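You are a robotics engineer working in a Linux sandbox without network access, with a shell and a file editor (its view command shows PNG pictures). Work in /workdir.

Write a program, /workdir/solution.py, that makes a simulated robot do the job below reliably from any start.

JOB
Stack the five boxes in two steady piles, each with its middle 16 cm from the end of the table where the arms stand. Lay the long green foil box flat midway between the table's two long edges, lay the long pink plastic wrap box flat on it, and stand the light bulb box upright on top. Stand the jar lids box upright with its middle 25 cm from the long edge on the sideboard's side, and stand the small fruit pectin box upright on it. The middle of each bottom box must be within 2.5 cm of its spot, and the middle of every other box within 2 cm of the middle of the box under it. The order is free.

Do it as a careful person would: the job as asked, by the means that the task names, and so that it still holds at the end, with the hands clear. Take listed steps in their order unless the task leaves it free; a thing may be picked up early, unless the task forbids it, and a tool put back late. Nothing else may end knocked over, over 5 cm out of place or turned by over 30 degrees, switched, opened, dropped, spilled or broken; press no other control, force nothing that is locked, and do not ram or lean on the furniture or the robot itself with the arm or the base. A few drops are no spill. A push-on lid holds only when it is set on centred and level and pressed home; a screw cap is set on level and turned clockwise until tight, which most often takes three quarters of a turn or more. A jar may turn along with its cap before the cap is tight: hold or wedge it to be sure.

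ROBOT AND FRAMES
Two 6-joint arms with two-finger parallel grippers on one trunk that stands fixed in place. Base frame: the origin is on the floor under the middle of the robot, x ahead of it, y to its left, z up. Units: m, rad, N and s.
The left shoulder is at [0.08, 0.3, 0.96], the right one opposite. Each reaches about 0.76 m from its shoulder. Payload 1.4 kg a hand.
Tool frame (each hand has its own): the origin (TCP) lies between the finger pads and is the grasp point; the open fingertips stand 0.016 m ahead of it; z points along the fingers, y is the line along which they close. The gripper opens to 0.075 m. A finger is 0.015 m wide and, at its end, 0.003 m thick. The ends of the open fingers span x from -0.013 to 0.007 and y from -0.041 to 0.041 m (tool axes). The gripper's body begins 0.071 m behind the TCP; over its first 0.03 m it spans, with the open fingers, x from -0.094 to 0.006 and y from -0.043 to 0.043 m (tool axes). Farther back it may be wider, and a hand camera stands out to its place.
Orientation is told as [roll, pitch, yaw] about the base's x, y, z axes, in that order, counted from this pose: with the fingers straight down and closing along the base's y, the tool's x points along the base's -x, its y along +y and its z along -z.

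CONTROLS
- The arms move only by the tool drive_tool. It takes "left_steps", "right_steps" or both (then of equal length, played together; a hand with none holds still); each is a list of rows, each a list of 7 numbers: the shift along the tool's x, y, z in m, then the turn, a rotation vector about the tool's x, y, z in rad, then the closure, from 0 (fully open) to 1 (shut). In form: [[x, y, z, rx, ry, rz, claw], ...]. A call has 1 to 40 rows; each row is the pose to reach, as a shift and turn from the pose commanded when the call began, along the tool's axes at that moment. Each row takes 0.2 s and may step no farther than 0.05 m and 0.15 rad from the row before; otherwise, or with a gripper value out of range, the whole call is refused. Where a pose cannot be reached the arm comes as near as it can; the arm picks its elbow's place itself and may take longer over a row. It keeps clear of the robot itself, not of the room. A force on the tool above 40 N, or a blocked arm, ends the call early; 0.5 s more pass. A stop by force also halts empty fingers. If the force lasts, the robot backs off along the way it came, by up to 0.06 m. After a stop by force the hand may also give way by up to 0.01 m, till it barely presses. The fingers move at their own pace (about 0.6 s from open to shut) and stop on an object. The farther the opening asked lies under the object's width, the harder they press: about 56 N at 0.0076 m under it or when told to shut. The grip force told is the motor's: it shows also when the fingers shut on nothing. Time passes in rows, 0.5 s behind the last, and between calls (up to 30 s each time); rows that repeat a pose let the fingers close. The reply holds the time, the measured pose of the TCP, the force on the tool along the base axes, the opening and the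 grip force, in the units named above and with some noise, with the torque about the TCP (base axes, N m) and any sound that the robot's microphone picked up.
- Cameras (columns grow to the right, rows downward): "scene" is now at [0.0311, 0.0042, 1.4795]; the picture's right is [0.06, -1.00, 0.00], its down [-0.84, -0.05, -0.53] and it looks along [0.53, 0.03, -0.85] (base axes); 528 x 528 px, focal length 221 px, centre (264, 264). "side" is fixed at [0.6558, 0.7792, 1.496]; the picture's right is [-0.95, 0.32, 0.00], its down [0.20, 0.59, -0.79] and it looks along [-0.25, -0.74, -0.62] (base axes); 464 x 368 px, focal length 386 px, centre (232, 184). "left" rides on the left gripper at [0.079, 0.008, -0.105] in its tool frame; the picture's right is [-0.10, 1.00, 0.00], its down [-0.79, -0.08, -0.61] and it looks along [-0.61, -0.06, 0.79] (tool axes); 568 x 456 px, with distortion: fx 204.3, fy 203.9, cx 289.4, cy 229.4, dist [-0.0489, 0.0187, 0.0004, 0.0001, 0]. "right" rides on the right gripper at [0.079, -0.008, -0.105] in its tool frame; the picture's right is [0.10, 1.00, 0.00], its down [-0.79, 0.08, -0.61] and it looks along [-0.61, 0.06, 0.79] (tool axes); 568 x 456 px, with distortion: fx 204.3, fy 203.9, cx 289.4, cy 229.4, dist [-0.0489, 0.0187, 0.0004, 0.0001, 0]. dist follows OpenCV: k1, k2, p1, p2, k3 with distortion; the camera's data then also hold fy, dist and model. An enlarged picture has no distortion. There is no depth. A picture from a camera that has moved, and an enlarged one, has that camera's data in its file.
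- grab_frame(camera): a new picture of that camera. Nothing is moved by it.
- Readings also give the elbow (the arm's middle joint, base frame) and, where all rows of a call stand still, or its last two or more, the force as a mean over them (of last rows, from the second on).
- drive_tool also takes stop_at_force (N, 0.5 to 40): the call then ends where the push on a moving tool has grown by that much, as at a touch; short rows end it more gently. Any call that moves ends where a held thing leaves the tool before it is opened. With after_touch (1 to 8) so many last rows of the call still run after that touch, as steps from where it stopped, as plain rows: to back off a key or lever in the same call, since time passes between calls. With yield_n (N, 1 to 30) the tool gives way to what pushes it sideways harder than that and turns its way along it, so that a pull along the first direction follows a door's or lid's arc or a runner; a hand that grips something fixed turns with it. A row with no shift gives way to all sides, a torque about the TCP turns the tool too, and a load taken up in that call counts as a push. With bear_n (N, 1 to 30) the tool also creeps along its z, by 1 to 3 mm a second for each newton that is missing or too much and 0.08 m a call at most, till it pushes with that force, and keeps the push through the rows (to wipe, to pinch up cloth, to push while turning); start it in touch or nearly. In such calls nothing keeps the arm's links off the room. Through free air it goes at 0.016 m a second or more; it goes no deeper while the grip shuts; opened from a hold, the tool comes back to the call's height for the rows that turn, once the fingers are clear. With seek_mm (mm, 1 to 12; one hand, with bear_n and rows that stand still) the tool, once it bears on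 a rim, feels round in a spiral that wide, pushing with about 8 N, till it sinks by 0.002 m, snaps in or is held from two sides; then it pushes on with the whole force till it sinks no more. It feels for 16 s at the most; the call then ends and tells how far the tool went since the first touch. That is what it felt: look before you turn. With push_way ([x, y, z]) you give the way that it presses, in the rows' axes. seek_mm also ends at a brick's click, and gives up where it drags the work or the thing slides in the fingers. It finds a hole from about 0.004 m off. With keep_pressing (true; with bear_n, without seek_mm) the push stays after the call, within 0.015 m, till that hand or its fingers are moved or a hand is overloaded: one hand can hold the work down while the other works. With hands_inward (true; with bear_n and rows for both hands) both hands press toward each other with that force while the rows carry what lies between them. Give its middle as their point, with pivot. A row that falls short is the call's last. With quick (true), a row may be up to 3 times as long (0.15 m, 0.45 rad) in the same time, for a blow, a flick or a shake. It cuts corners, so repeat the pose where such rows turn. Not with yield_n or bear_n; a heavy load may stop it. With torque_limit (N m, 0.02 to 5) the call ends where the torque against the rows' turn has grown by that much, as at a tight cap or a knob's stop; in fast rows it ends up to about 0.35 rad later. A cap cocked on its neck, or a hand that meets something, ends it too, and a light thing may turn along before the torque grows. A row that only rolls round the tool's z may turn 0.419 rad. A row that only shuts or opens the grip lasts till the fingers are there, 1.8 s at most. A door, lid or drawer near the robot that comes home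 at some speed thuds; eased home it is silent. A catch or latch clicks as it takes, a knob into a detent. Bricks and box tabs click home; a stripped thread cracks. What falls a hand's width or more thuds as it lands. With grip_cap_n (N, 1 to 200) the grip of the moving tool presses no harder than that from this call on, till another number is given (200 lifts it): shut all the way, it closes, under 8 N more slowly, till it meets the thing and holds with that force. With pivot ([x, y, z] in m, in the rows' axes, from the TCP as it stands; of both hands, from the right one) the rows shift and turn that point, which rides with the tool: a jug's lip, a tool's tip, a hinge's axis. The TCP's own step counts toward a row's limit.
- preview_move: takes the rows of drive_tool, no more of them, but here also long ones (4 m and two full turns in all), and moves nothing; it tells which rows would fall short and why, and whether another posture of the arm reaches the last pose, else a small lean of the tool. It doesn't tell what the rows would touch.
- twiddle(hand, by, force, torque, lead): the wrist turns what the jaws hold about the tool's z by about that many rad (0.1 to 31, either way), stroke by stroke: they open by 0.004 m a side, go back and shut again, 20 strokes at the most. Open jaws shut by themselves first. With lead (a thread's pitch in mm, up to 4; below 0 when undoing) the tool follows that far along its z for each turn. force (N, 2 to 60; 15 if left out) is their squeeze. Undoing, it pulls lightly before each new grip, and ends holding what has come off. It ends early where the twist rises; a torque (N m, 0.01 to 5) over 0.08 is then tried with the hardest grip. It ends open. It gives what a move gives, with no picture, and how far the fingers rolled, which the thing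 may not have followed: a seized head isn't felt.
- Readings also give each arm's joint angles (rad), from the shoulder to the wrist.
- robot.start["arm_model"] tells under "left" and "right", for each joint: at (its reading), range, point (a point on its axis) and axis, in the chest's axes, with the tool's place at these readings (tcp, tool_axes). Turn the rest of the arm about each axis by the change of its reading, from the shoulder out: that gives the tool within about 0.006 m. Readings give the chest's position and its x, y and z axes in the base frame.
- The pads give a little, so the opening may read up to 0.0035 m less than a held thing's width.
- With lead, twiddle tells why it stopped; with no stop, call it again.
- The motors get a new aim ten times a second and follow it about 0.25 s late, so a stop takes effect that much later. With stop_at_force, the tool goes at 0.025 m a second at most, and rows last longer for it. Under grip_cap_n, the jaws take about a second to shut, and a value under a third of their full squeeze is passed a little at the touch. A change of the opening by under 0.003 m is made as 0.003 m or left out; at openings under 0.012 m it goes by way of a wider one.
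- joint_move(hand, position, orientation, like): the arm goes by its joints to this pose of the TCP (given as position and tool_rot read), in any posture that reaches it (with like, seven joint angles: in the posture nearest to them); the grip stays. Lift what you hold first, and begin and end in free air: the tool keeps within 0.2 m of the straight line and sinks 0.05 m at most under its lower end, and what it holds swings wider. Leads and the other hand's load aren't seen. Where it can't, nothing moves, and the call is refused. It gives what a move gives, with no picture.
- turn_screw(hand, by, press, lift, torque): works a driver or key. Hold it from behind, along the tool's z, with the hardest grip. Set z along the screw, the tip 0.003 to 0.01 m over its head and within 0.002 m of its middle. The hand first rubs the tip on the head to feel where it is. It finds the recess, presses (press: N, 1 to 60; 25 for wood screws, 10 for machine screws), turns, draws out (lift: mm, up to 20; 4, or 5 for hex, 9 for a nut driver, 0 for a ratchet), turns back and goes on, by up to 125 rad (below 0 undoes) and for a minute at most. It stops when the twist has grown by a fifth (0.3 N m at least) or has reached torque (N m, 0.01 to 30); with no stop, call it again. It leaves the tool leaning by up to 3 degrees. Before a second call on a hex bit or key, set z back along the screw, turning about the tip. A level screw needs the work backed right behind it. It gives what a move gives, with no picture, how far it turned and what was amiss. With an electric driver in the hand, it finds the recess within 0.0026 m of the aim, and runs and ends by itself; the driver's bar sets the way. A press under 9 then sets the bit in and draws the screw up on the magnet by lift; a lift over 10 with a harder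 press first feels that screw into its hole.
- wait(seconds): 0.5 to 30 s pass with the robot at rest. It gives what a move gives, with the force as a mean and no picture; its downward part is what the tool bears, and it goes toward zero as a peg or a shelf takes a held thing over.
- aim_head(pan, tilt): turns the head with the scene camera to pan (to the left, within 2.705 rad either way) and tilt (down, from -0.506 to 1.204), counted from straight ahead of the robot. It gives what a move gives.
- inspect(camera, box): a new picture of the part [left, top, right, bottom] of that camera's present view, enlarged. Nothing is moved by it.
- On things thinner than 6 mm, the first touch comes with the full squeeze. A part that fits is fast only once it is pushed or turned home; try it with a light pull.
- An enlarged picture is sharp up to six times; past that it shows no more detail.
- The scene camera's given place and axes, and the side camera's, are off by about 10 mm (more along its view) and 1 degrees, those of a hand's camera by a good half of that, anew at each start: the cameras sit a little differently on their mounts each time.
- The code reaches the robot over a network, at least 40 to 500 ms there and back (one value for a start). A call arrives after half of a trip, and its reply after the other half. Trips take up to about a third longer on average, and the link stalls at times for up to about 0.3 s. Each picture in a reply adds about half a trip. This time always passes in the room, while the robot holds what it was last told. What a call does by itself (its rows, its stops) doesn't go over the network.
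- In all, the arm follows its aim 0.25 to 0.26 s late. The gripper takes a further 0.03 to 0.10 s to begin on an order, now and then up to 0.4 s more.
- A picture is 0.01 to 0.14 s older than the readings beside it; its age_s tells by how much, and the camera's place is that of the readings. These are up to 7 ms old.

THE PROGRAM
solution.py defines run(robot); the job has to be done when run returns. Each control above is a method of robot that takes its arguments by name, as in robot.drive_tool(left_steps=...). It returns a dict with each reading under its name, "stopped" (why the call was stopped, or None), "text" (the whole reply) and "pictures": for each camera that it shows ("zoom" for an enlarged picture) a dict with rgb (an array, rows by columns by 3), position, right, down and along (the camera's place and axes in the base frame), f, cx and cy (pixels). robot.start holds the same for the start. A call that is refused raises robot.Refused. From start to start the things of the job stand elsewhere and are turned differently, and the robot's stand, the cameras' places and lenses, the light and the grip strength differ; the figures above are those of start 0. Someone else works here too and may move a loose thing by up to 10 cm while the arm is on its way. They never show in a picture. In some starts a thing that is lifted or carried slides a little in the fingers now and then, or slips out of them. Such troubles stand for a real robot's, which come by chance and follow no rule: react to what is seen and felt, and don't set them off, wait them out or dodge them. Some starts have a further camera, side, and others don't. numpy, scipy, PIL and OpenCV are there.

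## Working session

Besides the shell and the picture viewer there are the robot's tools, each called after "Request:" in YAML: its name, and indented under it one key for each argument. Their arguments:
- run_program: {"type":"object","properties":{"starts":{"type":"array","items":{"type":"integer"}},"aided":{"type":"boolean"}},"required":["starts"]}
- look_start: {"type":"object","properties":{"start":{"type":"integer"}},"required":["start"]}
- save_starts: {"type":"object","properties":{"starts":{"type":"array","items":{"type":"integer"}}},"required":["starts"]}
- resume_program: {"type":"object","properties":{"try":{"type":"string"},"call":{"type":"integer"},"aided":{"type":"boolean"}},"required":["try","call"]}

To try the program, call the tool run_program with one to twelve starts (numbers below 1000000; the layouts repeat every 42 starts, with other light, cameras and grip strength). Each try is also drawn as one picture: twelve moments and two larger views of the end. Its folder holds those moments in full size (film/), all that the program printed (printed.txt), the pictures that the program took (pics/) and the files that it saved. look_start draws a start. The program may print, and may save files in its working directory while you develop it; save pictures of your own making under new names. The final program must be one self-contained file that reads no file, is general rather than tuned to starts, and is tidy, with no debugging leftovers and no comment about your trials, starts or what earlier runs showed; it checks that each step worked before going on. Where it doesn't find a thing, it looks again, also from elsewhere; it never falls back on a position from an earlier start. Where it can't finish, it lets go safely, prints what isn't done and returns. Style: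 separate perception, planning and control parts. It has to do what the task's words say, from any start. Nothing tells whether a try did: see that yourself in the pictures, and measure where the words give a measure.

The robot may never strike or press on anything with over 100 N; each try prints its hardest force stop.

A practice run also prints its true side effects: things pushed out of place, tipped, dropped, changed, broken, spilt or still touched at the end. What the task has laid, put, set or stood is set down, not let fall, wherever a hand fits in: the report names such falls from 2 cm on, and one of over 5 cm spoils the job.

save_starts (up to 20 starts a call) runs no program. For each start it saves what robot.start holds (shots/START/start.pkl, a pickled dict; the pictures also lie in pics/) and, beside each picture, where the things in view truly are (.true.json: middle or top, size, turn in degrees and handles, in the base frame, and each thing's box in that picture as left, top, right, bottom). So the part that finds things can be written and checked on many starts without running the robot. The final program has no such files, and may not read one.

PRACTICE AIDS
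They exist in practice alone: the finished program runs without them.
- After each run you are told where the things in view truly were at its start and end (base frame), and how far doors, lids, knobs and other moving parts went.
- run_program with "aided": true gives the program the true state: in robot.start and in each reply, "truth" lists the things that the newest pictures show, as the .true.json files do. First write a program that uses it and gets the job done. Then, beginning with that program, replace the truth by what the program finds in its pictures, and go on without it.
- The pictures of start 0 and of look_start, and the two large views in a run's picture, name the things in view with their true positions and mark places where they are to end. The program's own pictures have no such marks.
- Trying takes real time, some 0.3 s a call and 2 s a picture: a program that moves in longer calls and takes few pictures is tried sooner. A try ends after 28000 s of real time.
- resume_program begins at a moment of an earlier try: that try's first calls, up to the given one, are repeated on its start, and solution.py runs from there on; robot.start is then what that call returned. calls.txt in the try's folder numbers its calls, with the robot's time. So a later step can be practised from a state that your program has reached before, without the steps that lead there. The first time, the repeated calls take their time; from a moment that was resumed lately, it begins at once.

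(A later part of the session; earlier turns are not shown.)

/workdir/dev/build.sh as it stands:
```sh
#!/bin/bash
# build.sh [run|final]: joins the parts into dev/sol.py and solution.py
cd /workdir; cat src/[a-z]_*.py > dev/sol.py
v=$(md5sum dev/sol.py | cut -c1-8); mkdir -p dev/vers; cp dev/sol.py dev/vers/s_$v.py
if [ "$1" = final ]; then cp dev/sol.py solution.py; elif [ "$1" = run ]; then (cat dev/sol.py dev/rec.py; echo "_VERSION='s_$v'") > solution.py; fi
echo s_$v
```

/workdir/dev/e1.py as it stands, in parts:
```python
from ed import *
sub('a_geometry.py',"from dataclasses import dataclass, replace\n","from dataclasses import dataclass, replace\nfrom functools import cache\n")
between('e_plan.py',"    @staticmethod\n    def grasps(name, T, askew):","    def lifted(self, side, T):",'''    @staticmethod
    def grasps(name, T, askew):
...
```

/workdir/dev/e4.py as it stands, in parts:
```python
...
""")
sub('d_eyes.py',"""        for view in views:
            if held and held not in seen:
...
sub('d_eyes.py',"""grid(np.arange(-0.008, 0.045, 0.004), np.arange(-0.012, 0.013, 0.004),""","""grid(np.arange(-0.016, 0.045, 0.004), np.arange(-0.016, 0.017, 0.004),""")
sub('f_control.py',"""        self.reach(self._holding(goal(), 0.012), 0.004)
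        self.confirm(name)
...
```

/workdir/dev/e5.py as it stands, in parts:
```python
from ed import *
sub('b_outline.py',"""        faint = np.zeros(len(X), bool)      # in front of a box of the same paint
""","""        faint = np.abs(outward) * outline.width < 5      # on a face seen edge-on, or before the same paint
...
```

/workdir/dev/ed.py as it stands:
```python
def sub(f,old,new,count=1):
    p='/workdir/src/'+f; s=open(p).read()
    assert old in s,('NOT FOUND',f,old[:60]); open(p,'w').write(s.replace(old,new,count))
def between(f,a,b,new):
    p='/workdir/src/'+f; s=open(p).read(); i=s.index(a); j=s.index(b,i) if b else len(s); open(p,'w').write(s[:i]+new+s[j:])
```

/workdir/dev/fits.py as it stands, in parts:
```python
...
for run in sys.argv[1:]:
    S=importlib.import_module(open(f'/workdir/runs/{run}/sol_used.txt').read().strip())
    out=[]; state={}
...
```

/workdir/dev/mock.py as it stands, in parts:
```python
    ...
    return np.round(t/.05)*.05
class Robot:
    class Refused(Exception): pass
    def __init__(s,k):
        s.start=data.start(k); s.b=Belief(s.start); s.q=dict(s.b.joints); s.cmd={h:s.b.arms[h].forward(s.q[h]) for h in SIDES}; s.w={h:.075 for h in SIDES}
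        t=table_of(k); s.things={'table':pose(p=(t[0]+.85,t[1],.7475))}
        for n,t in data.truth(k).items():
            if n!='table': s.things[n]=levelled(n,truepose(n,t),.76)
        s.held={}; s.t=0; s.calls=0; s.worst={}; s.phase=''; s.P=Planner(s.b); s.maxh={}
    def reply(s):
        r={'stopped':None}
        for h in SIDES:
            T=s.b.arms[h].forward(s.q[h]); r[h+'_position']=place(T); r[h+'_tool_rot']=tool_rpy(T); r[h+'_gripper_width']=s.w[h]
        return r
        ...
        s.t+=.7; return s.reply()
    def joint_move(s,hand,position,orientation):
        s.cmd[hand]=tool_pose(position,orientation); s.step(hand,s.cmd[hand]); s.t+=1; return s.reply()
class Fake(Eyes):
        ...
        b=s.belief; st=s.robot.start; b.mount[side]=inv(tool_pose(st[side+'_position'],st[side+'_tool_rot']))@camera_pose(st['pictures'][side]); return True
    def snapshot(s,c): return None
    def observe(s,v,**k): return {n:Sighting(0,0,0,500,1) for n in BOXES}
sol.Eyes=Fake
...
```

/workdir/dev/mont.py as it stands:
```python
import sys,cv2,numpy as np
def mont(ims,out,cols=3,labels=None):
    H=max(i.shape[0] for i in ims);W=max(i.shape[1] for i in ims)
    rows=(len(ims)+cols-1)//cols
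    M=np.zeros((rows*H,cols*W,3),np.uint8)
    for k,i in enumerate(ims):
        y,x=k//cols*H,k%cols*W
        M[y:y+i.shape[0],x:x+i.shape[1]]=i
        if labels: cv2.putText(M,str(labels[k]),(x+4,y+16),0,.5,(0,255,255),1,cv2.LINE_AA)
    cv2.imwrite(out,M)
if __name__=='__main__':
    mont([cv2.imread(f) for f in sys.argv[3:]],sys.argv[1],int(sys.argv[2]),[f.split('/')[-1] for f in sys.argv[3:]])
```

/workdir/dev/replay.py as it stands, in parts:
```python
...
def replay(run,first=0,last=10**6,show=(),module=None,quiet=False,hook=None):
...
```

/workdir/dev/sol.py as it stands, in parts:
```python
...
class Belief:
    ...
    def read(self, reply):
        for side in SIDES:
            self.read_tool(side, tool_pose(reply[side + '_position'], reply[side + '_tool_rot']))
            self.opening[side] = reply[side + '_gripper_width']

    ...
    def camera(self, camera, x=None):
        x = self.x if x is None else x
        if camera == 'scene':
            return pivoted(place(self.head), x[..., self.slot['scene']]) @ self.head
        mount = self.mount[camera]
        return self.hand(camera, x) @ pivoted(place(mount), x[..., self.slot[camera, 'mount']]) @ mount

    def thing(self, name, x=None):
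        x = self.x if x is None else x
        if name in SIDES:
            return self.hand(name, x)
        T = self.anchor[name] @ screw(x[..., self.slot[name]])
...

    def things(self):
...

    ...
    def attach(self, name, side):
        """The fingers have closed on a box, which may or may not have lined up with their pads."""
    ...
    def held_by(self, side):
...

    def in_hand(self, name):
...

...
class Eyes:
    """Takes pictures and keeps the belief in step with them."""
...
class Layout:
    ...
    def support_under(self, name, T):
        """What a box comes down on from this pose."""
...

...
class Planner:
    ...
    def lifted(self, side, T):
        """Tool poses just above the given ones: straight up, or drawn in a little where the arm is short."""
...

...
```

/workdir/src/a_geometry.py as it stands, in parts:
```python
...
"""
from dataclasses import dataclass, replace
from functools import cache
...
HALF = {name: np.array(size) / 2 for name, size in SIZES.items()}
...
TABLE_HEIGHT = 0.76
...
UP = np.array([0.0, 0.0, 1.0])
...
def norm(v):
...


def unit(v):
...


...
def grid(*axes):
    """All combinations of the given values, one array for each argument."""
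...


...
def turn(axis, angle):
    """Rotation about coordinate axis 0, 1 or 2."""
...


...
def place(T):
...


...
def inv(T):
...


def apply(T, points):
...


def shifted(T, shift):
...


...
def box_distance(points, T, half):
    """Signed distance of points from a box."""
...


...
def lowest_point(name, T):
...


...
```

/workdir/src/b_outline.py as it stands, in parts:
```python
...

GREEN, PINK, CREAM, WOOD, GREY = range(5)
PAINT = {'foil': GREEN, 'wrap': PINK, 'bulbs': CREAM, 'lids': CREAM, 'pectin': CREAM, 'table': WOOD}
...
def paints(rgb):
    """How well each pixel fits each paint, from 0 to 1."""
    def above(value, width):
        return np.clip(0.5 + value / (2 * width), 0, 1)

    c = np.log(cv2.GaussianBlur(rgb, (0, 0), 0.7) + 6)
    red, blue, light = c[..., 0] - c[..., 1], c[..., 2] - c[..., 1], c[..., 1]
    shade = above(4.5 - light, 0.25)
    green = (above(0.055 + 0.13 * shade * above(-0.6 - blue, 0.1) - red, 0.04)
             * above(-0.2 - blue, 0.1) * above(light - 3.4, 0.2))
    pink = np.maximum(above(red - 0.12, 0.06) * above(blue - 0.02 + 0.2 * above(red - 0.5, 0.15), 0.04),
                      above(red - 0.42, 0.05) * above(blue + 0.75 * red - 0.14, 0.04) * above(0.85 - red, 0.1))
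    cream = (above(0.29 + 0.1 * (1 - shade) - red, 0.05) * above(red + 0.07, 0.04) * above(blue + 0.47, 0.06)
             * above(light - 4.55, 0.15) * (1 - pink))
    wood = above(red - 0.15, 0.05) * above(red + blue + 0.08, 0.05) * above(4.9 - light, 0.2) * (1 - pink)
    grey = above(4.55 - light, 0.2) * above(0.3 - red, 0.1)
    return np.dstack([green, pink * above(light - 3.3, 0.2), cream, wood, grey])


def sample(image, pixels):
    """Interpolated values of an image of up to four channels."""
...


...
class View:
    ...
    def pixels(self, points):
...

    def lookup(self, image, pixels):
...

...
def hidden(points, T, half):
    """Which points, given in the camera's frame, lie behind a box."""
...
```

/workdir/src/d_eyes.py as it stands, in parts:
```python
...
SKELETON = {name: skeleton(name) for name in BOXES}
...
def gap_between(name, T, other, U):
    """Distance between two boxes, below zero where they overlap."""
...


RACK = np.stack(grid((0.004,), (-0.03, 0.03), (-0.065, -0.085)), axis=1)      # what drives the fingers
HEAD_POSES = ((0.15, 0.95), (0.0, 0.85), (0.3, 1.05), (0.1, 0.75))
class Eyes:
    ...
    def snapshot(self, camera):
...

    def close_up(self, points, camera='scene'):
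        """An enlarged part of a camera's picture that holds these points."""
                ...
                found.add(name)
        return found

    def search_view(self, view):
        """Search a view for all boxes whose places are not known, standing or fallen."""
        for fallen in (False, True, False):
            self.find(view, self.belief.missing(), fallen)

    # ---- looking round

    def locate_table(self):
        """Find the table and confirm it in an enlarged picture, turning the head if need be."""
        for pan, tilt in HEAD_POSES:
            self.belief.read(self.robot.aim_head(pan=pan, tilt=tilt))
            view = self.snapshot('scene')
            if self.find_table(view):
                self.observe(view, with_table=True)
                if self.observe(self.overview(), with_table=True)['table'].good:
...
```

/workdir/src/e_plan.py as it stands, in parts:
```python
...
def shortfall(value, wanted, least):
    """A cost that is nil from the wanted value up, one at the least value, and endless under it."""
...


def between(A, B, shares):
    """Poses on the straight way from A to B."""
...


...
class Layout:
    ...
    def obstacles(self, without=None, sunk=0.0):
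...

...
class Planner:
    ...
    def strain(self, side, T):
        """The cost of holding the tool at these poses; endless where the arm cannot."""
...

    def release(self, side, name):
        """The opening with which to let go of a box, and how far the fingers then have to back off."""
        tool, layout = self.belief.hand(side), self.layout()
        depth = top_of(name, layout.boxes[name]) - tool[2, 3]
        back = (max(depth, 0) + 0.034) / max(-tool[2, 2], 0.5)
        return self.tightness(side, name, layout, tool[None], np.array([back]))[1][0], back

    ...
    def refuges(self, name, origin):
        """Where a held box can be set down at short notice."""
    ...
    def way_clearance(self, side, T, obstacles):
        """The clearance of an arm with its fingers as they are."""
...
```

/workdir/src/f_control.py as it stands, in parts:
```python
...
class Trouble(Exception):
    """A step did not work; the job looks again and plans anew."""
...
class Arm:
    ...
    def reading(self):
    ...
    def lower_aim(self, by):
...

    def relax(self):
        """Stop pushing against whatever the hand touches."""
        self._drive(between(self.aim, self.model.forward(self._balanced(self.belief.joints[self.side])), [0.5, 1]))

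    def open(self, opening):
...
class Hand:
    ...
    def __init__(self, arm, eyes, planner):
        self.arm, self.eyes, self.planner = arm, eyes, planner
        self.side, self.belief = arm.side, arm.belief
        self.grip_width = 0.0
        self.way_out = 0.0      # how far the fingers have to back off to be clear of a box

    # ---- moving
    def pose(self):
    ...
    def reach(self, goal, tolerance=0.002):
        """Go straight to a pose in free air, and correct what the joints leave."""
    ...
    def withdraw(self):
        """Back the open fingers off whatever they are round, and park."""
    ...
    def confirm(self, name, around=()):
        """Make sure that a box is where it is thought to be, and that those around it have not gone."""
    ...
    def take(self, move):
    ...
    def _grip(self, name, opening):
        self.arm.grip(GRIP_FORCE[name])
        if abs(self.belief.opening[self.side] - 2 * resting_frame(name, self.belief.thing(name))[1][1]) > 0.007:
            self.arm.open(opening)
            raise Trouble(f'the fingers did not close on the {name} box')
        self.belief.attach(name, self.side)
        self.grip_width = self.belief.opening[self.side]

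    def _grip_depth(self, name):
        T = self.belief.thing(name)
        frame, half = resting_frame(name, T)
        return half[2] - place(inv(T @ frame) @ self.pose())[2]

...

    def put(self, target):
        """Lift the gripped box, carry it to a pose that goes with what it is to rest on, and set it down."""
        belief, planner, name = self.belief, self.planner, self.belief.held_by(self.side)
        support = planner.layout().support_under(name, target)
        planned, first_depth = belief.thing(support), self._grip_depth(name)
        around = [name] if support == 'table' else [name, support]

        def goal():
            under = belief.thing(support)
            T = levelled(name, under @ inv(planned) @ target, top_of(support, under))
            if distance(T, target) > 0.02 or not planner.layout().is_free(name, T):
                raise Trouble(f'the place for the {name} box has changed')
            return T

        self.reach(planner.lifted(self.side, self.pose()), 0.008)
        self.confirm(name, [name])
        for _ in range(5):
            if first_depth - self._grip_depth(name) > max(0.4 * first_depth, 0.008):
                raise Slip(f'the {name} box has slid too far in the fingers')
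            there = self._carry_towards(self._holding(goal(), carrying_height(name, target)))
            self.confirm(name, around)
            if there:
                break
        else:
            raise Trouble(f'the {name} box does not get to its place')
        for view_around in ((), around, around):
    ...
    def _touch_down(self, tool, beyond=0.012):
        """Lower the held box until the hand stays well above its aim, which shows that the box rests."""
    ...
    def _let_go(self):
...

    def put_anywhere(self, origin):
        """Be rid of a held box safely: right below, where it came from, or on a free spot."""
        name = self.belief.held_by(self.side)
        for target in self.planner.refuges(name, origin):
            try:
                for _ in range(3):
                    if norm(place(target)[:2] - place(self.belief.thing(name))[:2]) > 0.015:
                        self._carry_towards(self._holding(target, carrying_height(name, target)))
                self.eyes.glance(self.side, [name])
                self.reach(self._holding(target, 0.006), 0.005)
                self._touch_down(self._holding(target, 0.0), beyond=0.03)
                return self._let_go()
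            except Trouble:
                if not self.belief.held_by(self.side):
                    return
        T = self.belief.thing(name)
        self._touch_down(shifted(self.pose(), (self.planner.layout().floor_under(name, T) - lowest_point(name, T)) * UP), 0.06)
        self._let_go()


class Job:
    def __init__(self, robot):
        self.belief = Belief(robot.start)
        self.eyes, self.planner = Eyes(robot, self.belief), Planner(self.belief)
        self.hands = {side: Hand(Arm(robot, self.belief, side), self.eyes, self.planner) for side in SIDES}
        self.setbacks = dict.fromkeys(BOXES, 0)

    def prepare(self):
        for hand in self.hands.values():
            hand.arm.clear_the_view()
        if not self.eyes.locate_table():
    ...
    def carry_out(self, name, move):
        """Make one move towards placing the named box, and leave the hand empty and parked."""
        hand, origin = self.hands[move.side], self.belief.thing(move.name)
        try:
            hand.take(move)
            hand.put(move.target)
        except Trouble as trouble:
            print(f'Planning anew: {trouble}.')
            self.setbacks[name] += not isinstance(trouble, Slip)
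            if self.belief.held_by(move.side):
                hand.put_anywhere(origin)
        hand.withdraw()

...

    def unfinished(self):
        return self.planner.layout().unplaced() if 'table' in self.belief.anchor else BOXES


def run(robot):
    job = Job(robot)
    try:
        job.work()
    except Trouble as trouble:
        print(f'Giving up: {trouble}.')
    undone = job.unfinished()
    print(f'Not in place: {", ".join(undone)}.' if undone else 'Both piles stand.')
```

View /workdir/v/m.png

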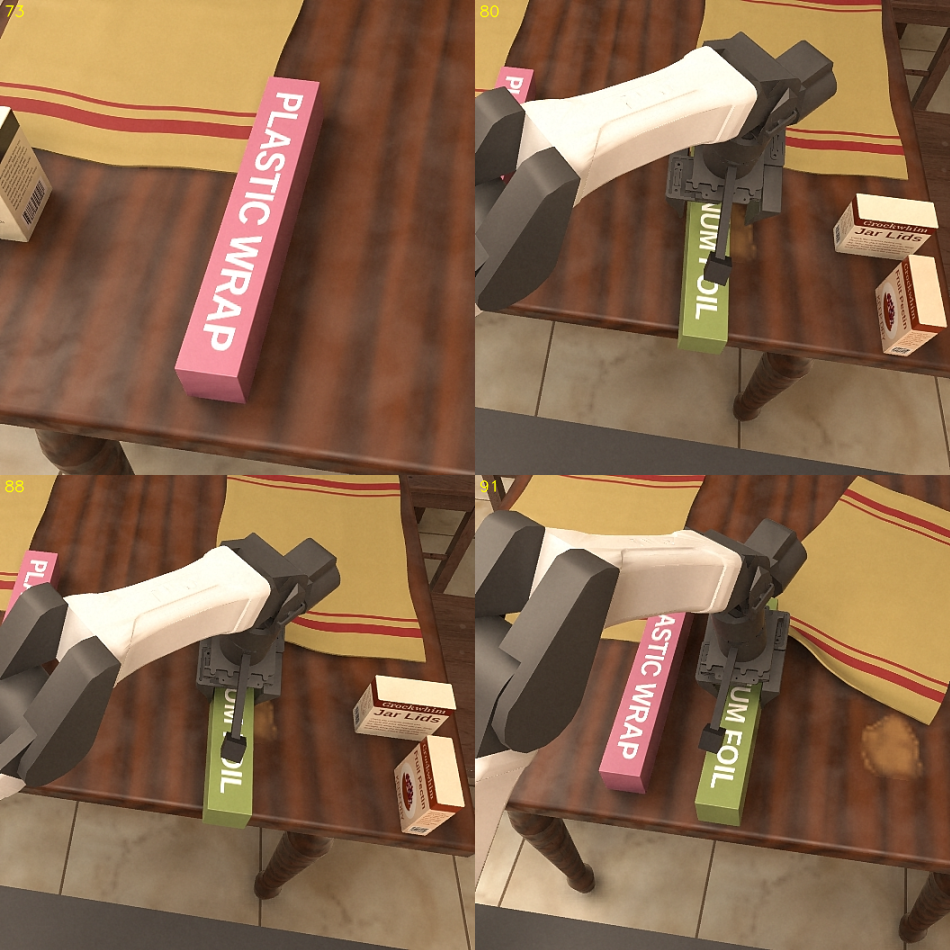

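```bash
cd /workdir/dev; cat > /tmp/e.py <<'EOF'
from ed import *
sub('b_outline.py',"GREEN, PINK, CREAM, WOOD, GREY = range(5)","GREEN, PINK, CREAM, WOOD, GREY, CLOTH = range(6)")
sub('b_outline.py',"""    return np.dstack([green, pink * above(light - 3.3, 0.2), cream, wood, grey])""",
"""    cloth = above(red - 0.06, 0.04) * above(-0.25 - red - blue, 0.05) * above(light - 4.2, 0.15)
    return np.dstack([green, pink * above(light - 3.3, 0.2), cream, wood, grey, cloth])""")
sub('d_eyes.py',"""    # ---- looking round
""","""    # ---- the table's top

    def cloth_and_wood(self, spots):
        \"\"\"At which of these points of the table the head sees a placemat, and at which bare wood.\"\"\"
        view, into_camera = self.close_up(spots), inv(self.belief.camera('scene'))
        X = apply(into_camera, spots)
        shown = sample(view.valid, view.pixels(X)) > 0.99
        for name in self.belief.boxes():
            shown &= ~hidden(X, into_camera @ self.belief.thing(name), HALF[name] + 0.01)
        return [shown & (view.lookup(view.paints[..., paint], view.pixels(X)) > 0.8) for paint in (CLOTH, WOOD)]

    def watch_cloth(self, name):
        \"\"\"The middle of the cloth beside a box, or None; and a test of whether that has moved since.\"\"\"
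        T, step = self.belief.thing(name), 0.004
        x, y = grid(*(np.arange(-0.26, 0.26, step) + middle for middle in place(T)[:2]))
        spots = np.stack([x, y, 0 * x + TABLE_HEIGHT], axis=1)
        cloth, wood = self.cloth_and_wood(spots)
        beside = spots[cloth & (box_distance(spots, T, HALF[name]) < 0.11)]

        def has_moved():
            cloth_now, wood_now = self.cloth_and_wood(spots)
            area = np.sum(cloth & wood_now | wood & cloth_now) * step ** 2
            print('[dev] cloth', name, round(len(beside) * step ** 2 * 1e4), round(area * 1e4, 1))
            return area > 5e-4

        return beside.mean(axis=0) if len(beside) * step ** 2 > 5e-4 else None, has_moved

    # ---- looking round
""")
sub('e_plan.py',"""    def release(self, side, name):""","""    def tug(self, side, away_from):
        \"\"\"The tool pose that takes a held box a short way from a point, clear of the other boxes.\"\"\"
        name, layout = self.belief.held_by(side), self.layout()
        ways = turn(2, np.arange(16) * np.pi / 8)[:, :, 0]
        tools = shifted(self.belief.hand(side), 0.02 * ways)
        boxes = tools @ self.belief.in_hand(name)
        gaps = [gap_between(name, boxes, other, U) for other, U in layout.boxes.items() if other != name]
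        clear = np.min([self.way_clearance(side, tools, layout.obstacles(without=name)), *gaps], axis=0)
        cost = self.strain(side, tools) + 3 * shortfall(clear, 0.025, 0.0) + ways @ unit(away_from - place(boxes[0]))
        return tools[cost.argmin()] if np.isfinite(cost.min()) else self.belief.hand(side)

    def peeling(self, side, point, height):
        \"\"\"The tool pose that raises a held box to this height at its end near a point, and the rest less.\"\"\"
        name, hand = self.belief.held_by(side), self.belief.hand(side)
        swing, rise = grid(np.radians(np.arange(-16, 17, 2)), np.arange(0, height, 0.005))
        tools = shifted(hand @ pose(turn(1, swing)), np.outer(rise, UP))
        boxes, corner = tools @ self.belief.in_hand(name), SKELETON[name]
        corner = corner[norm(apply(self.belief.thing(name), corner) - point).argmin()]
        lack = np.maximum(TABLE_HEIGHT + height - apply(boxes, corner[None])[:, 0, 2], 0)
        cost = (self.strain(side, tools) + shortfall(lowest_point(name, boxes) - TABLE_HEIGHT, 0.025, 0.01)
                + lack / 0.005 + rise / 0.05)
        return tools[cost.argmin()]

    def release(self, side, name):""")
sub('f_control.py',"""    def put(self, target):""","""    def _shed_cloth(self, name):
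        \"\"\"A placemat may cling to a box that lay on it: try a short tug, and peel it off if it follows.\"\"\"
        start = self.pose()
        for height in (0.085, 0.105, 0.13):
            cloth, has_moved = self.eyes.watch_cloth(name)
            if cloth is None:
                return
            self.reach(self.planner.tug(self.side, cloth), 0.008)
            if not has_moved():
                return
            self.reach(start, 0.008)
            self.reach(self.planner.peeling(self.side, cloth, height), 0.01)
            self.arm.rest(10)
            self.reach(start, 0.008)
        raise Trouble(f'a placemat clings to the {name} box')

    def put(self, target):""")
sub('f_control.py',"""        self.confirm(name, [name])
        for _ in range(5):""","""        self._shed_cloth(name)
        self.confirm(name, [name])
        for _ in range(5):""")
sub('f_control.py',"""    def relax(self):""","""    def sink(self):
        \"\"\"Lower the hand until something bears it.\"\"\"
        for _ in range(60):
            if self.reading()[2, 3] - self.aim[2, 3] < 0.006:
                self.lower_aim(0.005)

    def rest(self, seconds):
        self.belief.read(self.robot.wait(seconds=seconds))

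    def relax(self):""")
between('f_control.py',"""        T = self.belief.thing(name)
        self._touch_down(shifted(self.pose()""","""

class Job""","""        self.arm.sink()
        self._let_go()
""")
sub('f_control.py',"""    def unfinished(self):""","""    def stand_down(self):
        \"\"\"Set down whatever is held, and take both hands clear.\"\"\"
        for side, hand in self.hands.items():
            with suppress(Trouble):
                if self.belief.held_by(side):
                    hand.put_anywhere()
                if 'table' in self.belief.anchor:
                    hand.withdraw()

    def unfinished(self):""")
sub('f_control.py',"""        print(f'Giving up: {trouble}.')
""","""        print(f'Giving up: {trouble}.')
        job.stand_down()
""")
sub('f_control.py',"    def put_anywhere(self, origin):","    def put_anywhere(self):")
sub('f_control.py',"self.planner.refuges(name, origin)","self.planner.refuges(name, self.origin)")
sub('f_control.py',"""        hand, origin = self.hands[move.side], self.belief.thing(move.name)
""","""        hand = self.hands[move.side]
""")
sub('f_control.py',"hand.put_anywhere(origin)","hand.put_anywhere()")
sub('f_control.py',"""        self.grip_width = 0.0
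""","""        self.grip_width = 0.0
        self.origin = None      # where the held box was taken from
""")
sub('f_control.py',"""        self.belief.attach(name, self.side)
""","""        self.origin = self.belief.thing(name)
        self.belief.attach(name, self.side)
""")
sub('a_geometry.py',"from dataclasses","from contextlib import suppress\nfrom dataclasses")
EOF
PYTHONPATH=. python3 /tmp/e.py
python3 - <<'EOF'
s=open('mock.py').read()
s=s.replace("    def snapshot(s,c): return None","    def snapshot(s,c): return None\n    def watch_cloth(s,n): return np.array([.7,-.2,.76]),lambda:False")
open('mock.py','w').write(s)
EOF
./build.sh run; export OMP_NUM_THREADS=1 OPENBLAS_NUM_THREADS=1; python3 mock.py 19 0 5
```

```text
s_e2eee445
19 Both piles stand.
    wL0 fL0 wL1 lR1 pR1 bL2 sim 328s calls 127 cpu 6s {} h [27, 89, 27, 129, 139]
0 Both piles stand.
    fR2 wL1 pR0 lR1 pR1 bL3 sim 343s calls 129 cpu 6s {} h [30, 90, 25, 130, 140]
5 Both piles stand.
    fR2 wL1 lR4 pR1 bL3 sim 291s calls 109 cpu 6s {'UNREACH': -2.6} h [30, 89, 29, 130, 139]
```

```bash
cd /workdir/dev; cat > /tmp/e.py <<'EOF'
from ed import *
sub('f_control.py',"""        self._shed_cloth(name)
        self.confirm(name, [name])
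""","""        self.confirm(name, [name])
        self._shed_cloth(name)
""")
sub('f_control.py',"""            self.arm.rest(10)
            self.reach(start, 0.008)
""","""            self.arm.rest(10)
            self.reach(start, 0.008)
            self.confirm(name, [name])
""")
EOF
PYTHONPATH=. python3 /tmp/e.py; ./build.sh run
```

```text
s_4d3637aa
```

Request:
run_program:
  starts: [19,61,42,43,44,46,47,48,49,50,52,53]
  aided: true

```text
start 19: the program ran to its end; ended at 410 s after 259 calls; force stops 0; side effects: placemat was pushed out of place; picture: runs/021_start19/film.png
truly, at the start (base frame, m): box of aluminum foil middle [0.434, -0.073, 0.786], turned 90.0 degrees; box of plastic wrap middle [0.511, 0.106, 0.785], turned 90.0 degrees; box of light bulbs middle [0.489, 0.488, 0.817], turned 90.0 degrees; box of jar lids middle [0.451, -0.286, 0.805], turned 90.0 degrees; box of fruit pectin middle [0.349, -0.3, 0.81], turned 180.0 degrees; woven placemat middle [0.768, -0.2, 0.762], its own corners [[0.983, -0.357, 0.763], [0.985, -0.056, 0.763], [0.564, -0.047, 0.764], [0.56, -0.349, 0.763]], 100% lying open; woven placemat middle [0.769, 0.4, 0.762], its own corners [[0.984, 0.242, 0.762], [0.987, 0.542, 0.762], [0.564, 0.551, 0.762], [0.561, 0.251, 0.764]], 100% lying open
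truly, at the end (base frame, m): box of aluminum foil middle [0.462, 0.1, 0.787], turned 90.0 degrees; box of plastic wrap middle [0.462, 0.099, 0.837], turned 90.0 degrees; box of light bulbs middle [0.46, 0.098, 0.919], turned 0.0 degrees; box of jar lids middle [0.459, -0.13, 0.807], turned 2.0 degrees; box of fruit pectin middle [0.461, -0.129, 0.902], turned -179.0 degrees
[dev] cloth bulbs 44 0.0
Both piles stand.
[dev] real 726s cpu 63s sim 410s calls 259 pics 122

start 61: the program ran to its end; ended at 452 s after 286 calls; force stops 0; side effects: placemat was pushed out of place; picture: runs/021_start61/film.png
truly, at the start (base frame, m): box of aluminum foil middle [0.434, -0.073, 0.786], turned 90.0 degrees; dining table top [1.15, 0.1, 0.76], turned 90.0 degrees; box of plastic wrap middle [0.511, 0.106, 0.785], turned 90.0 degrees; box of light bulbs middle [0.489, 0.488, 0.817], turned 90.0 degrees; box of jar lids middle [0.451, -0.286, 0.805], turned 90.0 degrees; box of fruit pectin middle [0.349, -0.3, 0.81], turned 180.0 degrees; woven placemat middle [0.768, -0.2, 0.762], its own corners [[0.983, -0.357, 0.763], [0.985, -0.056, 0.763], [0.564, -0.047, 0.764], [0.56, -0.349, 0.763]], 100% lying open; woven placemat middle [0.769, 0.4, 0.762], its own corners [[0.984, 0.242, 0.762], [0.987, 0.542, 0.762], [0.564, 0.551, 0.762], [0.561, 0.251, 0.764]], 100% lying open
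truly, at the end (base frame, m): box of aluminum foil middle [0.462, 0.099, 0.786], turned 90.0 degrees; dining table top [1.15, 0.1, 0.76], turned 90.0 degrees; box of plastic wrap middle [0.462, 0.099, 0.836], turned 90.0 degrees; box of light bulbs middle [0.46, 0.098, 0.919], turned 0.0 degrees; box of jar lids middle [0.459, -0.128, 0.807], turned 1.0 degrees; box of fruit pectin middle [0.457, -0.126, 0.902], turned -180.0 degrees
Planning anew: the wrap box has been moved.
[dev] cloth wrap 7 0.0
Planning anew: the foil box is not where it was.
[dev] cloth wrap 8 0.0
[dev] cloth bulbs 45 0.0
Both piles stand.
[dev] real 828s cpu 80s sim 452s calls 286 pics 134

start 42: the program ran to its end; ended at 429 s after 258 calls; force stops 0; side effects: none; picture: runs/021_start42/film.png
truly, at the start (base frame, m): box of aluminum foil middle [0.558, -0.115, 0.787], turned 90.0 degrees; box of plastic wrap middle [0.628, 0.208, 0.785], turned 90.0 degrees; box of light bulbs middle [0.514, 0.392, 0.817], turned 90.0 degrees; box of jar lids middle [0.483, -0.262, 0.805], turned 90.0 degrees; box of fruit pectin middle [0.554, -0.229, 0.81], turned 180.0 degrees
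truly, at the end (base frame, m): box of aluminum foil middle [0.564, 0.099, 0.785], turned 90.0 degrees; box of plastic wrap middle [0.567, 0.098, 0.835], turned 90.0 degrees; box of light bulbs middle [0.568, 0.096, 0.917], turned 0.0 degrees; box of jar lids middle [0.566, -0.129, 0.805], turned -1.0 degrees; box of fruit pectin middle [0.568, -0.127, 0.9], turned 180.0 degrees
[dev] cloth foil 45 0.0
[dev] cloth pectin 16 0.0
Planning anew: the pectin box has slid too far in the fingers.
[dev] cloth pectin 18 0.0
Both piles stand.
[dev] real 685s cpu 63s sim 429s calls 258 pics 118

start 43: the program ran to its end; ended at 439 s after 273 calls; force stops 0; side effects: none; picture: runs/021_start43/film.png
truly, at the start (base frame, m): box of aluminum foil middle [0.495, -0.021, 0.785], turned 91.0 degrees; box of plastic wrap middle [0.507, 0.175, 0.785], turned 90.0 degrees; box of light bulbs middle [0.489, 0.409, 0.817], turned 90.0 degrees; box of jar lids middle [0.559, -0.187, 0.805], turned 90.0 degrees; box of fruit pectin middle [0.439, -0.218, 0.81], turned 180.0 degrees; woven placemat middle [0.819, -0.2, 0.762], its own corners [[1.034, -0.358, 0.763], [1.037, -0.057, 0.763], [0.615, -0.049, 0.762], [0.611, -0.349, 0.763]], 100% lying open
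truly, at the end (base frame, m): box of aluminum foil middle [0.511, 0.1, 0.785], turned 90.0 degrees; box of plastic wrap middle [0.513, 0.101, 0.835], turned 90.0 degrees; box of light bulbs middle [0.512, 0.102, 0.917], turned 0.0 degrees; box of jar lids middle [0.512, -0.131, 0.805], turned 0.0 degrees; box of fruit pectin middle [0.512, -0.131, 0.9], turned 180.0 degrees
[dev] cloth foil 16 0.0
[dev] cloth lids 51 0.0
Planning anew: the bulbs box has been moved.
Planning anew: the bulbs box has slid too far in the fingers.
Both piles stand.
[dev] real 715s cpu 68s sim 438s calls 273 pics 128

start 44: the program ran to its end; ended at 509 s after 284 calls; force stops 0; side effects: none; picture: runs/021_start44/film.png
truly, at the start (base frame, m): box of aluminum foil middle [0.636, 0.025, 0.785], turned 90.0 degrees; dining table top [1.2, 0.1, 0.76], turned 90.0 degrees; box of plastic wrap middle [0.587, 0.129, 0.785], turned 90.0 degrees; box of light bulbs middle [0.531, 0.341, 0.817], turned 90.0 degrees; box of jar lids middle [0.577, -0.202, 0.805], turned 90.0 degrees; box of fruit pectin middle [0.403, -0.258, 0.81], turned 180.0 degrees
truly, at the end (base frame, m): box of aluminum foil middle [0.51, 0.099, 0.785], turned 90.0 degrees; box of plastic wrap middle [0.511, 0.098, 0.835], turned 90.0 degrees; box of light bulbs middle [0.51, 0.097, 0.917], turned -1.0 degrees; box of jar lids middle [0.516, -0.127, 0.805], turned 0.0 degrees; box of fruit pectin middle [0.515, -0.126, 0.9], turned -180.0 degrees
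Planning anew: the wrap box has been moved.
[dev] cloth foil 103 0.0
[dev] cloth lids 66 0.0
[dev] cloth bulbs 6 0.0
Both piles stand.
[dev] real 794s cpu 74s sim 508s calls 284 pics 132

start 46: the program ran to its end; ended at 505 s after 269 calls; force stops 0; side effects: none; picture: runs/021_start46/film.png
truly, at the start (base frame, m): box of aluminum foil middle [0.672, 0.08, 0.785], turned 90.0 degrees; dining table top [1.25, 0.15, 0.76], turned 90.0 degrees; box of plastic wrap middle [0.668, 0.216, 0.785], turned 90.0 degrees; box of light bulbs middle [0.525, 0.524, 0.817], turned 90.0 degrees; box of jar lids middle [0.555, -0.2, 0.805], turned 90.0 degrees; box of fruit pectin middle [0.445, -0.205, 0.81], turned 180.0 degrees
truly, at the end (base frame, m): box of aluminum foil middle [0.564, 0.149, 0.785], turned 90.0 degrees; box of plastic wrap middle [0.565, 0.149, 0.835], turned 90.0 degrees; box of light bulbs middle [0.565, 0.148, 0.917], turned 0.0 degrees; box of jar lids middle [0.558, -0.08, 0.805], turned 0.0 degrees; box of fruit pectin middle [0.557, -0.079, 0.9], turned -180.0 degrees
[dev] cloth foil 110 0.0
[dev] cloth lids 9 0.0
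Both piles stand.
[dev] real 748s cpu 65s sim 503s calls 269 pics 123

start 47: the program ran to its end; ended at 482 s after 287 calls; force stops 0; side effects: none; picture: runs/021_start47/film.png
truly, at the start (base frame, m): box of aluminum foil middle [0.563, -0.099, 0.787], turned 91.0 degrees; dining table top [1.25, 0.05, 0.76], turned 90.0 degrees; box of plastic wrap middle [0.582, 0.137, 0.785], turned 90.0 degrees; box of light bulbs middle [0.509, 0.346, 0.817], turned 90.0 degrees; box of jar lids middle [0.618, -0.355, 0.805], turned 90.0 degrees; box of fruit pectin middle [0.467, -0.298, 0.81], turned 180.0 degrees
truly, at the end (base frame, m): box of aluminum foil middle [0.56, 0.05, 0.785], turned 90.0 degrees; dining table top [1.25, 0.05, 0.76], turned 90.0 degrees; box of plastic wrap middle [0.56, 0.049, 0.835], turned 90.0 degrees; box of light bulbs middle [0.561, 0.049, 0.917], turned 180.0 degrees; box of jar lids middle [0.561, -0.18, 0.805], turned 180.0 degrees; box of fruit pectin middle [0.559, -0.18, 0.9], turned -180.0 degrees
Planning anew: the wrap box is not where it was.
[dev] cloth lids 25 0.0
Both piles stand.
[dev] real 775s cpu 75s sim 481s calls 287 pics 132

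start 48: the program ran to its end; ended at 437 s after 260 calls; force stops 0; side effects: none; picture: runs/021_start48/film.png
truly, at the start (base frame, m): box of aluminum foil middle [0.547, 0.008, 0.785], turned 90.0 degrees; box of plastic wrap middle [0.554, 0.166, 0.785], turned 90.0 degrees; box of light bulbs middle [0.419, 0.441, 0.817], turned 90.0 degrees; box of jar lids middle [0.44, -0.307, 0.805], turned 90.0 degrees; box of fruit pectin middle [0.504, -0.207, 0.81], turned 180.0 degrees
truly, at the end (base frame, m): box of aluminum foil middle [0.511, 0.1, 0.785], turned 90.0 degrees; box of plastic wrap middle [0.512, 0.098, 0.835], turned 90.0 degrees; box of light bulbs middle [0.511, 0.098, 0.917], turned 0.0 degrees; box of jar lids middle [0.507, -0.131, 0.805], turned -180.0 degrees; box of fruit pectin middle [0.506, -0.132, 0.9], turned -180.0 degrees
[dev] cloth foil 55 0.0
[dev] cloth pectin 5 0.0
Both piles stand.
[dev] real 694s cpu 68s sim 436s calls 260 pics 121

start 49: the program ran to its end; ended at 506 s after 255 calls; force stops 0; side effects: none; picture: runs/021_start49/film.png
truly, at the start (base frame, m): box of aluminum foil middle [0.639, 0.007, 0.787], turned 94.0 degrees; box of plastic wrap middle [0.569, 0.127, 0.785], turned 90.0 degrees; box of light bulbs middle [0.499, 0.409, 0.817], turned 90.0 degrees; box of jar lids middle [0.517, -0.248, 0.805], turned 90.0 degrees; box of fruit pectin middle [0.446, -0.078, 0.81], turned 180.0 degrees
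truly, at the end (base frame, m): box of aluminum foil middle [0.563, 0.151, 0.785], turned 91.0 degrees; box of plastic wrap middle [0.565, 0.152, 0.835], turned 91.0 degrees; box of light bulbs middle [0.563, 0.152, 0.917], turned 1.0 degrees; box of jar lids middle [0.561, -0.079, 0.805], turned 0.0 degrees; box of fruit pectin middle [0.563, -0.079, 0.9], turned -180.0 degrees
[dev] cloth foil 56 0.0
Both piles stand.
[dev] real 750s cpu 67s sim 503s calls 255 pics 121

start 50: the program ran to its end; ended at 411 s after 259 calls; force stops 0; side effects: none; picture: runs/021_start50/film.png
truly, at the start (base frame, m): box of aluminum foil middle [0.583, -0.104, 0.788], turned 90.0 degrees; box of plastic wrap middle [0.609, 0.14, 0.785], turned 90.0 degrees; box of light bulbs middle [0.429, 0.422, 0.817], turned 90.0 degrees; box of jar lids middle [0.45, -0.248, 0.805], turned 90.0 degrees; box of fruit pectin middle [0.38, -0.174, 0.81], turned 180.0 degrees
truly, at the end (base frame, m): box of aluminum foil middle [0.512, 0.099, 0.785], turned 90.0 degrees; box of plastic wrap middle [0.512, 0.099, 0.835], turned 90.0 degrees; box of light bulbs middle [0.508, 0.098, 0.917], turned 1.0 degrees; box of jar lids middle [0.509, -0.13, 0.805], turned 180.0 degrees; box of fruit pectin middle [0.508, -0.13, 0.9], turned -179.0 degrees
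[dev] cloth foil 20 0.0
Both piles stand.
[dev] real 679s cpu 64s sim 410s calls 259 pics 123

start 52: the program ran to its end; ended at 457 s after 288 calls; force stops 0; side effects: none; picture: runs/021_start52/film.png
truly, at the start (base frame, m): box of aluminum foil middle [0.568, -0.005, 0.785], turned 90.0 degrees; box of plastic wrap middle [0.537, 0.117, 0.785], turned 90.0 degrees; box of light bulbs middle [0.422, 0.361, 0.817], turned 90.0 degrees; box of jar lids middle [0.479, -0.222, 0.805], turned 90.0 degrees; box of fruit pectin middle [0.38, -0.148, 0.81], turned 180.0 degrees
truly, at the end (base frame, m): box of aluminum foil middle [0.512, 0.1, 0.785], turned 90.0 degrees; box of plastic wrap middle [0.513, 0.101, 0.835], turned 90.0 degrees; box of light bulbs middle [0.513, 0.101, 0.917], turned 0.0 degrees; box of jar lids middle [0.51, -0.13, 0.805], turned 1.0 degrees; box of fruit pectin middle [0.511, -0.132, 0.9], turned -180.0 degrees
[dev] cloth foil 56 0.0
Planning anew: the bulbs box has slid too far in the fingers.
Both piles stand.
[dev] real 719s cpu 66s sim 456s calls 288 pics 130

start 53: the program ran to its end; ended at 383 s after 245 calls; force stops 0; side effects: none; picture: runs/021_start53/film.png
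truly, at the start (base frame, m): box of aluminum foil middle [0.626, 0.086, 0.785], turned 90.0 degrees; box of plastic wrap middle [0.648, 0.247, 0.785], turned 90.0 degrees; box of light bulbs middle [0.41, 0.481, 0.817], turned 90.0 degrees; box of jar lids middle [0.463, -0.267, 0.805], turned 90.0 degrees; box of fruit pectin middle [0.459, -0.152, 0.81], turned 180.0 degrees
truly, at the end (base frame, m): box of aluminum foil middle [0.511, 0.15, 0.785], turned 90.0 degrees; box of plastic wrap middle [0.512, 0.149, 0.835], turned 90.0 degrees; box of light bulbs middle [0.512, 0.148, 0.917], turned 0.0 degrees; box of jar lids middle [0.508, -0.078, 0.805], turned -180.0 degrees; box of fruit pectin middle [0.507, -0.077, 0.9], turned -180.0 degrees
Planning anew: the foil box has been moved.
[dev] cloth foil 24 0.0
[dev] cloth wrap 6 0.0
Both piles stand.
[dev] real 639s cpu 63s sim 382s calls 245 pics 120
```

```bash
cd /workdir/dev; export OMP_NUM_THREADS=1 OPENBLAS_NUM_THREADS=1; cat > cm.py <<'EOF'
"""cm.py RUN...: the cloth maps of a try"""
import sys,io,contextlib,importlib,numpy as np,cv2,replay
from mont import mont
ims=[];lab=[]
for run in sys.argv[1:]:
    S=importlib.import_module(open(f'/workdir/runs/{run}/sol_used.txt').read().strip())
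    old=S.Eyes.cloth_and_wood; oc=S.Eyes.close_up; st={'n':0}
    def cu(e,*a,**k): st['v']=oc(e,*a,**k); return st['v']
    def cw(e,spots):
        c,w=old(e,spots); v=st['v']; n=int(round(len(spots)**.5)); held=next(iter(e.belief.holder),'-')
        px=v.pixels(S.apply(S.inv(e.belief.camera('scene')),spots)); im=v.lookup(v.rgb,px)[:,::-1].clip(0,255)
        im[c]=im[c]*.5+(127,127,0); im[w]=im[w]*.5+(0,0,127)
        if held=='foil':
            ims.append(cv2.resize(np.ascontiguousarray(im.reshape(n,-1,3)[::-1,::-1]).astype(np.uint8),None,fx=3,fy=3,interpolation=cv2.INTER_NEAREST)); lab.append(f'{run} {held}')
        if held=='lids': raise replay.End
        return c,w
    S.Eyes.cloth_and_wood=cw; S.Eyes.close_up=cu
    def hook(S,R,e,view,sg):
        if ims and lab[-1].startswith(run) and not e.belief.holder: raise replay.End
    with contextlib.redirect_stdout(io.StringIO()): replay.replay(run,quiet=True,hook=hook)
    S.Eyes.cloth_and_wood=old; S.Eyes.close_up=oc
mont(ims,'/workdir/v/m.png',3,lab)
EOF
timeout 500 python3 cm.py 021_start19 021_start61 021_start47
```

```text
(no output)
```

View /workdir/v/m.png

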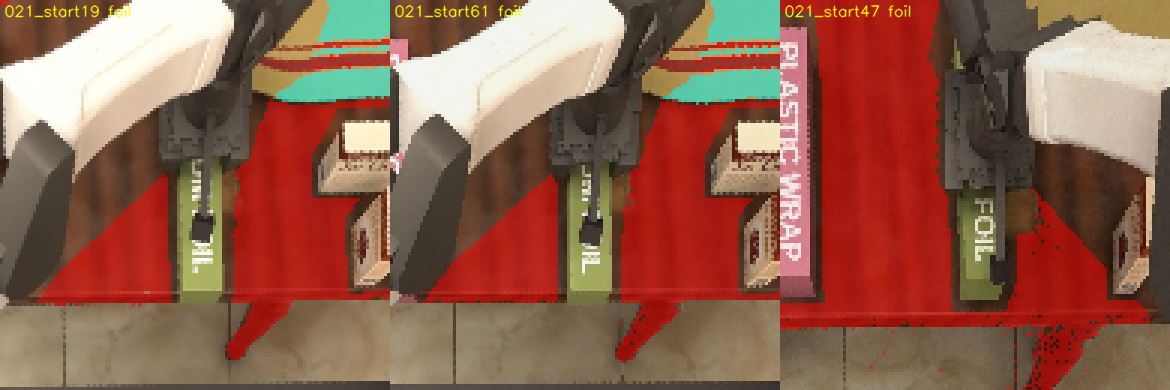

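```bash
cd /workdir/dev; cat > /tmp/e.py <<'EOF'
from ed import *
between('d_eyes.py',"    def cloth_and_wood(","    # ---- looking round",'''    def _cloth_and_wood(self, spots):
        """At which of these points of the table the head sees a placemat, and at which bare wood."""
        view, into_camera = self.close_up(spots), inv(self.belief.camera('scene'))
        X = apply(into_camera, spots)
        shown = sample(view.valid, view.pixels(X)) > 0.99
        for name in self.belief.boxes():
            shown &= ~hidden(X, into_camera @ self.belief.thing(name), HALF[name] + 0.01)
        return [shown & (view.lookup(view.paints[..., paint], view.pixels(X)) > 0.8) for paint in (CLOTH, WOOD)]

    def cloth_beside(self, name):
        """Where a placemat reaches up to a box, or None."""
        T = self.belief.thing(name)
        spots = table_spots(place(T), 0.22)
        beside = spots[self._cloth_and_wood(spots)[0] & (box_distance(spots, T, HALF[name]) < 0.04)]
        return beside.mean(axis=0) if len(beside) * SPOT_SIZE ** 2 > 2e-4 else None

    def watch_cloth(self, point):
        """Note how the placemats lie round a point. Returns a test of whether they have moved since."""
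        spots = table_spots(point, 0.35)
        cloth, wood = self._cloth_and_wood(spots)

        def has_moved():
            cloth_now, wood_now = self._cloth_and_wood(spots)
            print('[dev] cloth', self.belief.holder, np.sum(cloth & wood_now | wood & cloth_now) * SPOT_SIZE ** 2 * 1e4)
            return np.sum(cloth & wood_now | wood & cloth_now) * SPOT_SIZE ** 2 > 5e-4

        return has_moved

''')
sub('d_eyes.py',"""RACK = np.stack(""","""def table_spots(middle, reach):
    x, y = grid(*(np.arange(-reach, reach, SPOT_SIZE) + at for at in middle[:2]))
    return np.stack([x, y, 0 * x + TABLE_HEIGHT], axis=1)


SPOT_SIZE = 0.004
RACK = np.stack(""")
between('f_control.py',"    def _shed_cloth(","            self.reach(self.planner.tug(",'''    def _shed_cloth(self, name, cloth):
        """A placemat may cling to a box that lay on it: try a short tug, and peel it off if it follows."""
        start = self.pose()
        for height in (0.085, 0.105, 0.13):
            has_moved = self.eyes.watch_cloth(cloth)
''')
between('f_control.py',"    def put(self, target):","        around = [name] if",'''    def lift(self, cloth):
        """Raise the gripped box a little, free of the cloth that it may lie on."""
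        name = self.belief.held_by(self.side)
        self.reach(self.planner.lifted(self.side, self.pose()), 0.008)
        self.confirm(name, [name])
        if cloth is not None:
            self._shed_cloth(name, cloth)

    def put(self, target):
        """Carry the lifted box to a pose that goes with what it is to rest on, and set it down."""
        belief, planner, name = self.belief, self.planner, self.belief.held_by(self.side)
        support = planner.layout().support_under(name, target)
        planned = belief.thing(support)
''')
sub('f_control.py',"""        self.reach(planner.lifted(self.side, self.pose()), 0.008)
        self.confirm(name, [name])
        self._shed_cloth(name)
""","")
sub('f_control.py',"if first_depth - self._grip_depth(name) > max(0.4 * first_depth, 0.008):","if self.grip_depth - self._depth_on(name) > max(0.4 * self.grip_depth, 0.008):")
sub('f_control.py',"def _grip_depth(self, name):","def _depth_on(self, name):")
sub('f_control.py',"        self.grip_width = self.belief.opening[self.side]\n","        self.grip_width, self.grip_depth = self.belief.opening[self.side], self._depth_on(name)\n")
sub('f_control.py',"        self.grip_width = 0.0\n","        self.grip_width = self.grip_depth = 0.0\n")
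sub('f_control.py',"""        hand = self.hands[move.side]
        try:
            hand.take(move)
""","""        hand, cloth = self.hands[move.side], self.eyes.cloth_beside(move.name)
        try:
            hand.take(move)
            hand.lift(cloth)
""")
EOF
PYTHONPATH=. python3 /tmp/e.py; sed -n '/def lift/,/for _ in range(5)/p' ../src/f_control.py
```

```text
    def lift(self, cloth):
        """Raise the gripped box a little, free of the cloth that it may lie on."""
        name = self.belief.held_by(self.side)
        self.reach(self.planner.lifted(self.side, self.pose()), 0.008)
        self.confirm(name, [name])
        if cloth is not None:
            self._shed_cloth(name, cloth)

    def put(self, target):
        """Carry the lifted box to a pose that goes with what it is to rest on, and set it down."""
        belief, planner, name = self.belief, self.planner, self.belief.held_by(self.side)
        support = planner.layout().support_under(name, target)
        planned = belief.thing(support)
        around = [name] if support == 'table' else [name, support]

        def goal():
            under = belief.thing(support)
            T = levelled(name, under @ inv(planned) @ target, top_of(support, under))
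            if distance(T, target) > 0.02 or not planner.layout().is_free(name, T):
                raise Trouble(f'the place for the {name} box has changed')
            return T

        for _ in range(5):
```

```bash
cd /workdir/dev; cat > /tmp/e.py <<'EOF'
from ed import *
sub('f_control.py','''    def put(self, target):
        """Carry the lifted box to a pose that goes with what it is to rest on, and set it down."""''','''    def put(self, target, planned):
        """Carry the lifted box to a pose in the planned layout, following its support, and set it down."""''')
sub('f_control.py','''        support = planner.layout().support_under(name, target)
        planned = belief.thing(support)
''','''        support = planned.support_under(name, target)
''')
sub('f_control.py',"under @ inv(planned) @ target","under @ inv(planned.things[support]) @ target")
sub('f_control.py',"""        hand, cloth = self.hands[move.side], self.eyes.cloth_beside(move.name)
""","""        hand, planned, cloth = self.hands[move.side], self.planner.layout(), self.eyes.cloth_beside(move.name)
""")
sub('f_control.py',"hand.put(move.target)","hand.put(move.target, planned)")
EOF
PYTHONPATH=. python3 /tmp/e.py
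python3 - <<'EOF'
s=open('mock.py').read()
s=s.replace("    def watch_cloth(s,n): return np.array([.7,-.2,.76]),lambda:False","    def cloth_beside(s,n): return place(s.belief.thing(n))+[.15,-.04,-.025] if n in('foil','wrap') else None\n    def watch_cloth(s,p):\n        s.k=getattr(s,'k',0)+1; return lambda:s.k%2==1 and CLING")
s=s.replace("class Robot:","import os; CLING=bool(os.environ.get('CLING'))\nclass Robot:").replace("    def joint_move(","    def wait(s,seconds): s.t+=seconds; return s.reply()\n    def joint_move(")
open('mock.py','w').write(s)
EOF
./build.sh run; export OMP_NUM_THREADS=1 OPENBLAS_NUM_THREADS=1; CLING=1 python3 mock.py 19 0 5 4 2
```

```text
s_2a7487cb
19 Both piles stand.
    wL0 fL0 wL1 lR1 pR1 bL2 sim 380s calls 136 cpu 9s {} h [56, 89, 26, 129, 139]
0 Both piles stand.
    fR2 wL1 pR0 lR1 pR1 bL3 sim 374s calls 132 cpu 7s {} h [54, 90, 25, 130, 140]
5 Both piles stand.
    fR2 wL1 lR4 pR1 bL3 sim 323s calls 113 cpu 7s {'UNREACH': -2.6} h [54, 90, 25, 129, 139]
4 Both piles stand.
    wL2 fL3 wL1 lR2 pR2 bL2 sim 391s calls 137 cpu 6s {'UNREACH': -1.3} h [58, 89, 36, 130, 139]
2 Both piles stand.
    wL1 fL3 wL1 lR2 pR1 bL2 sim 383s calls 135 cpu 10s {} h [58, 90, 26, 129, 140]
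```

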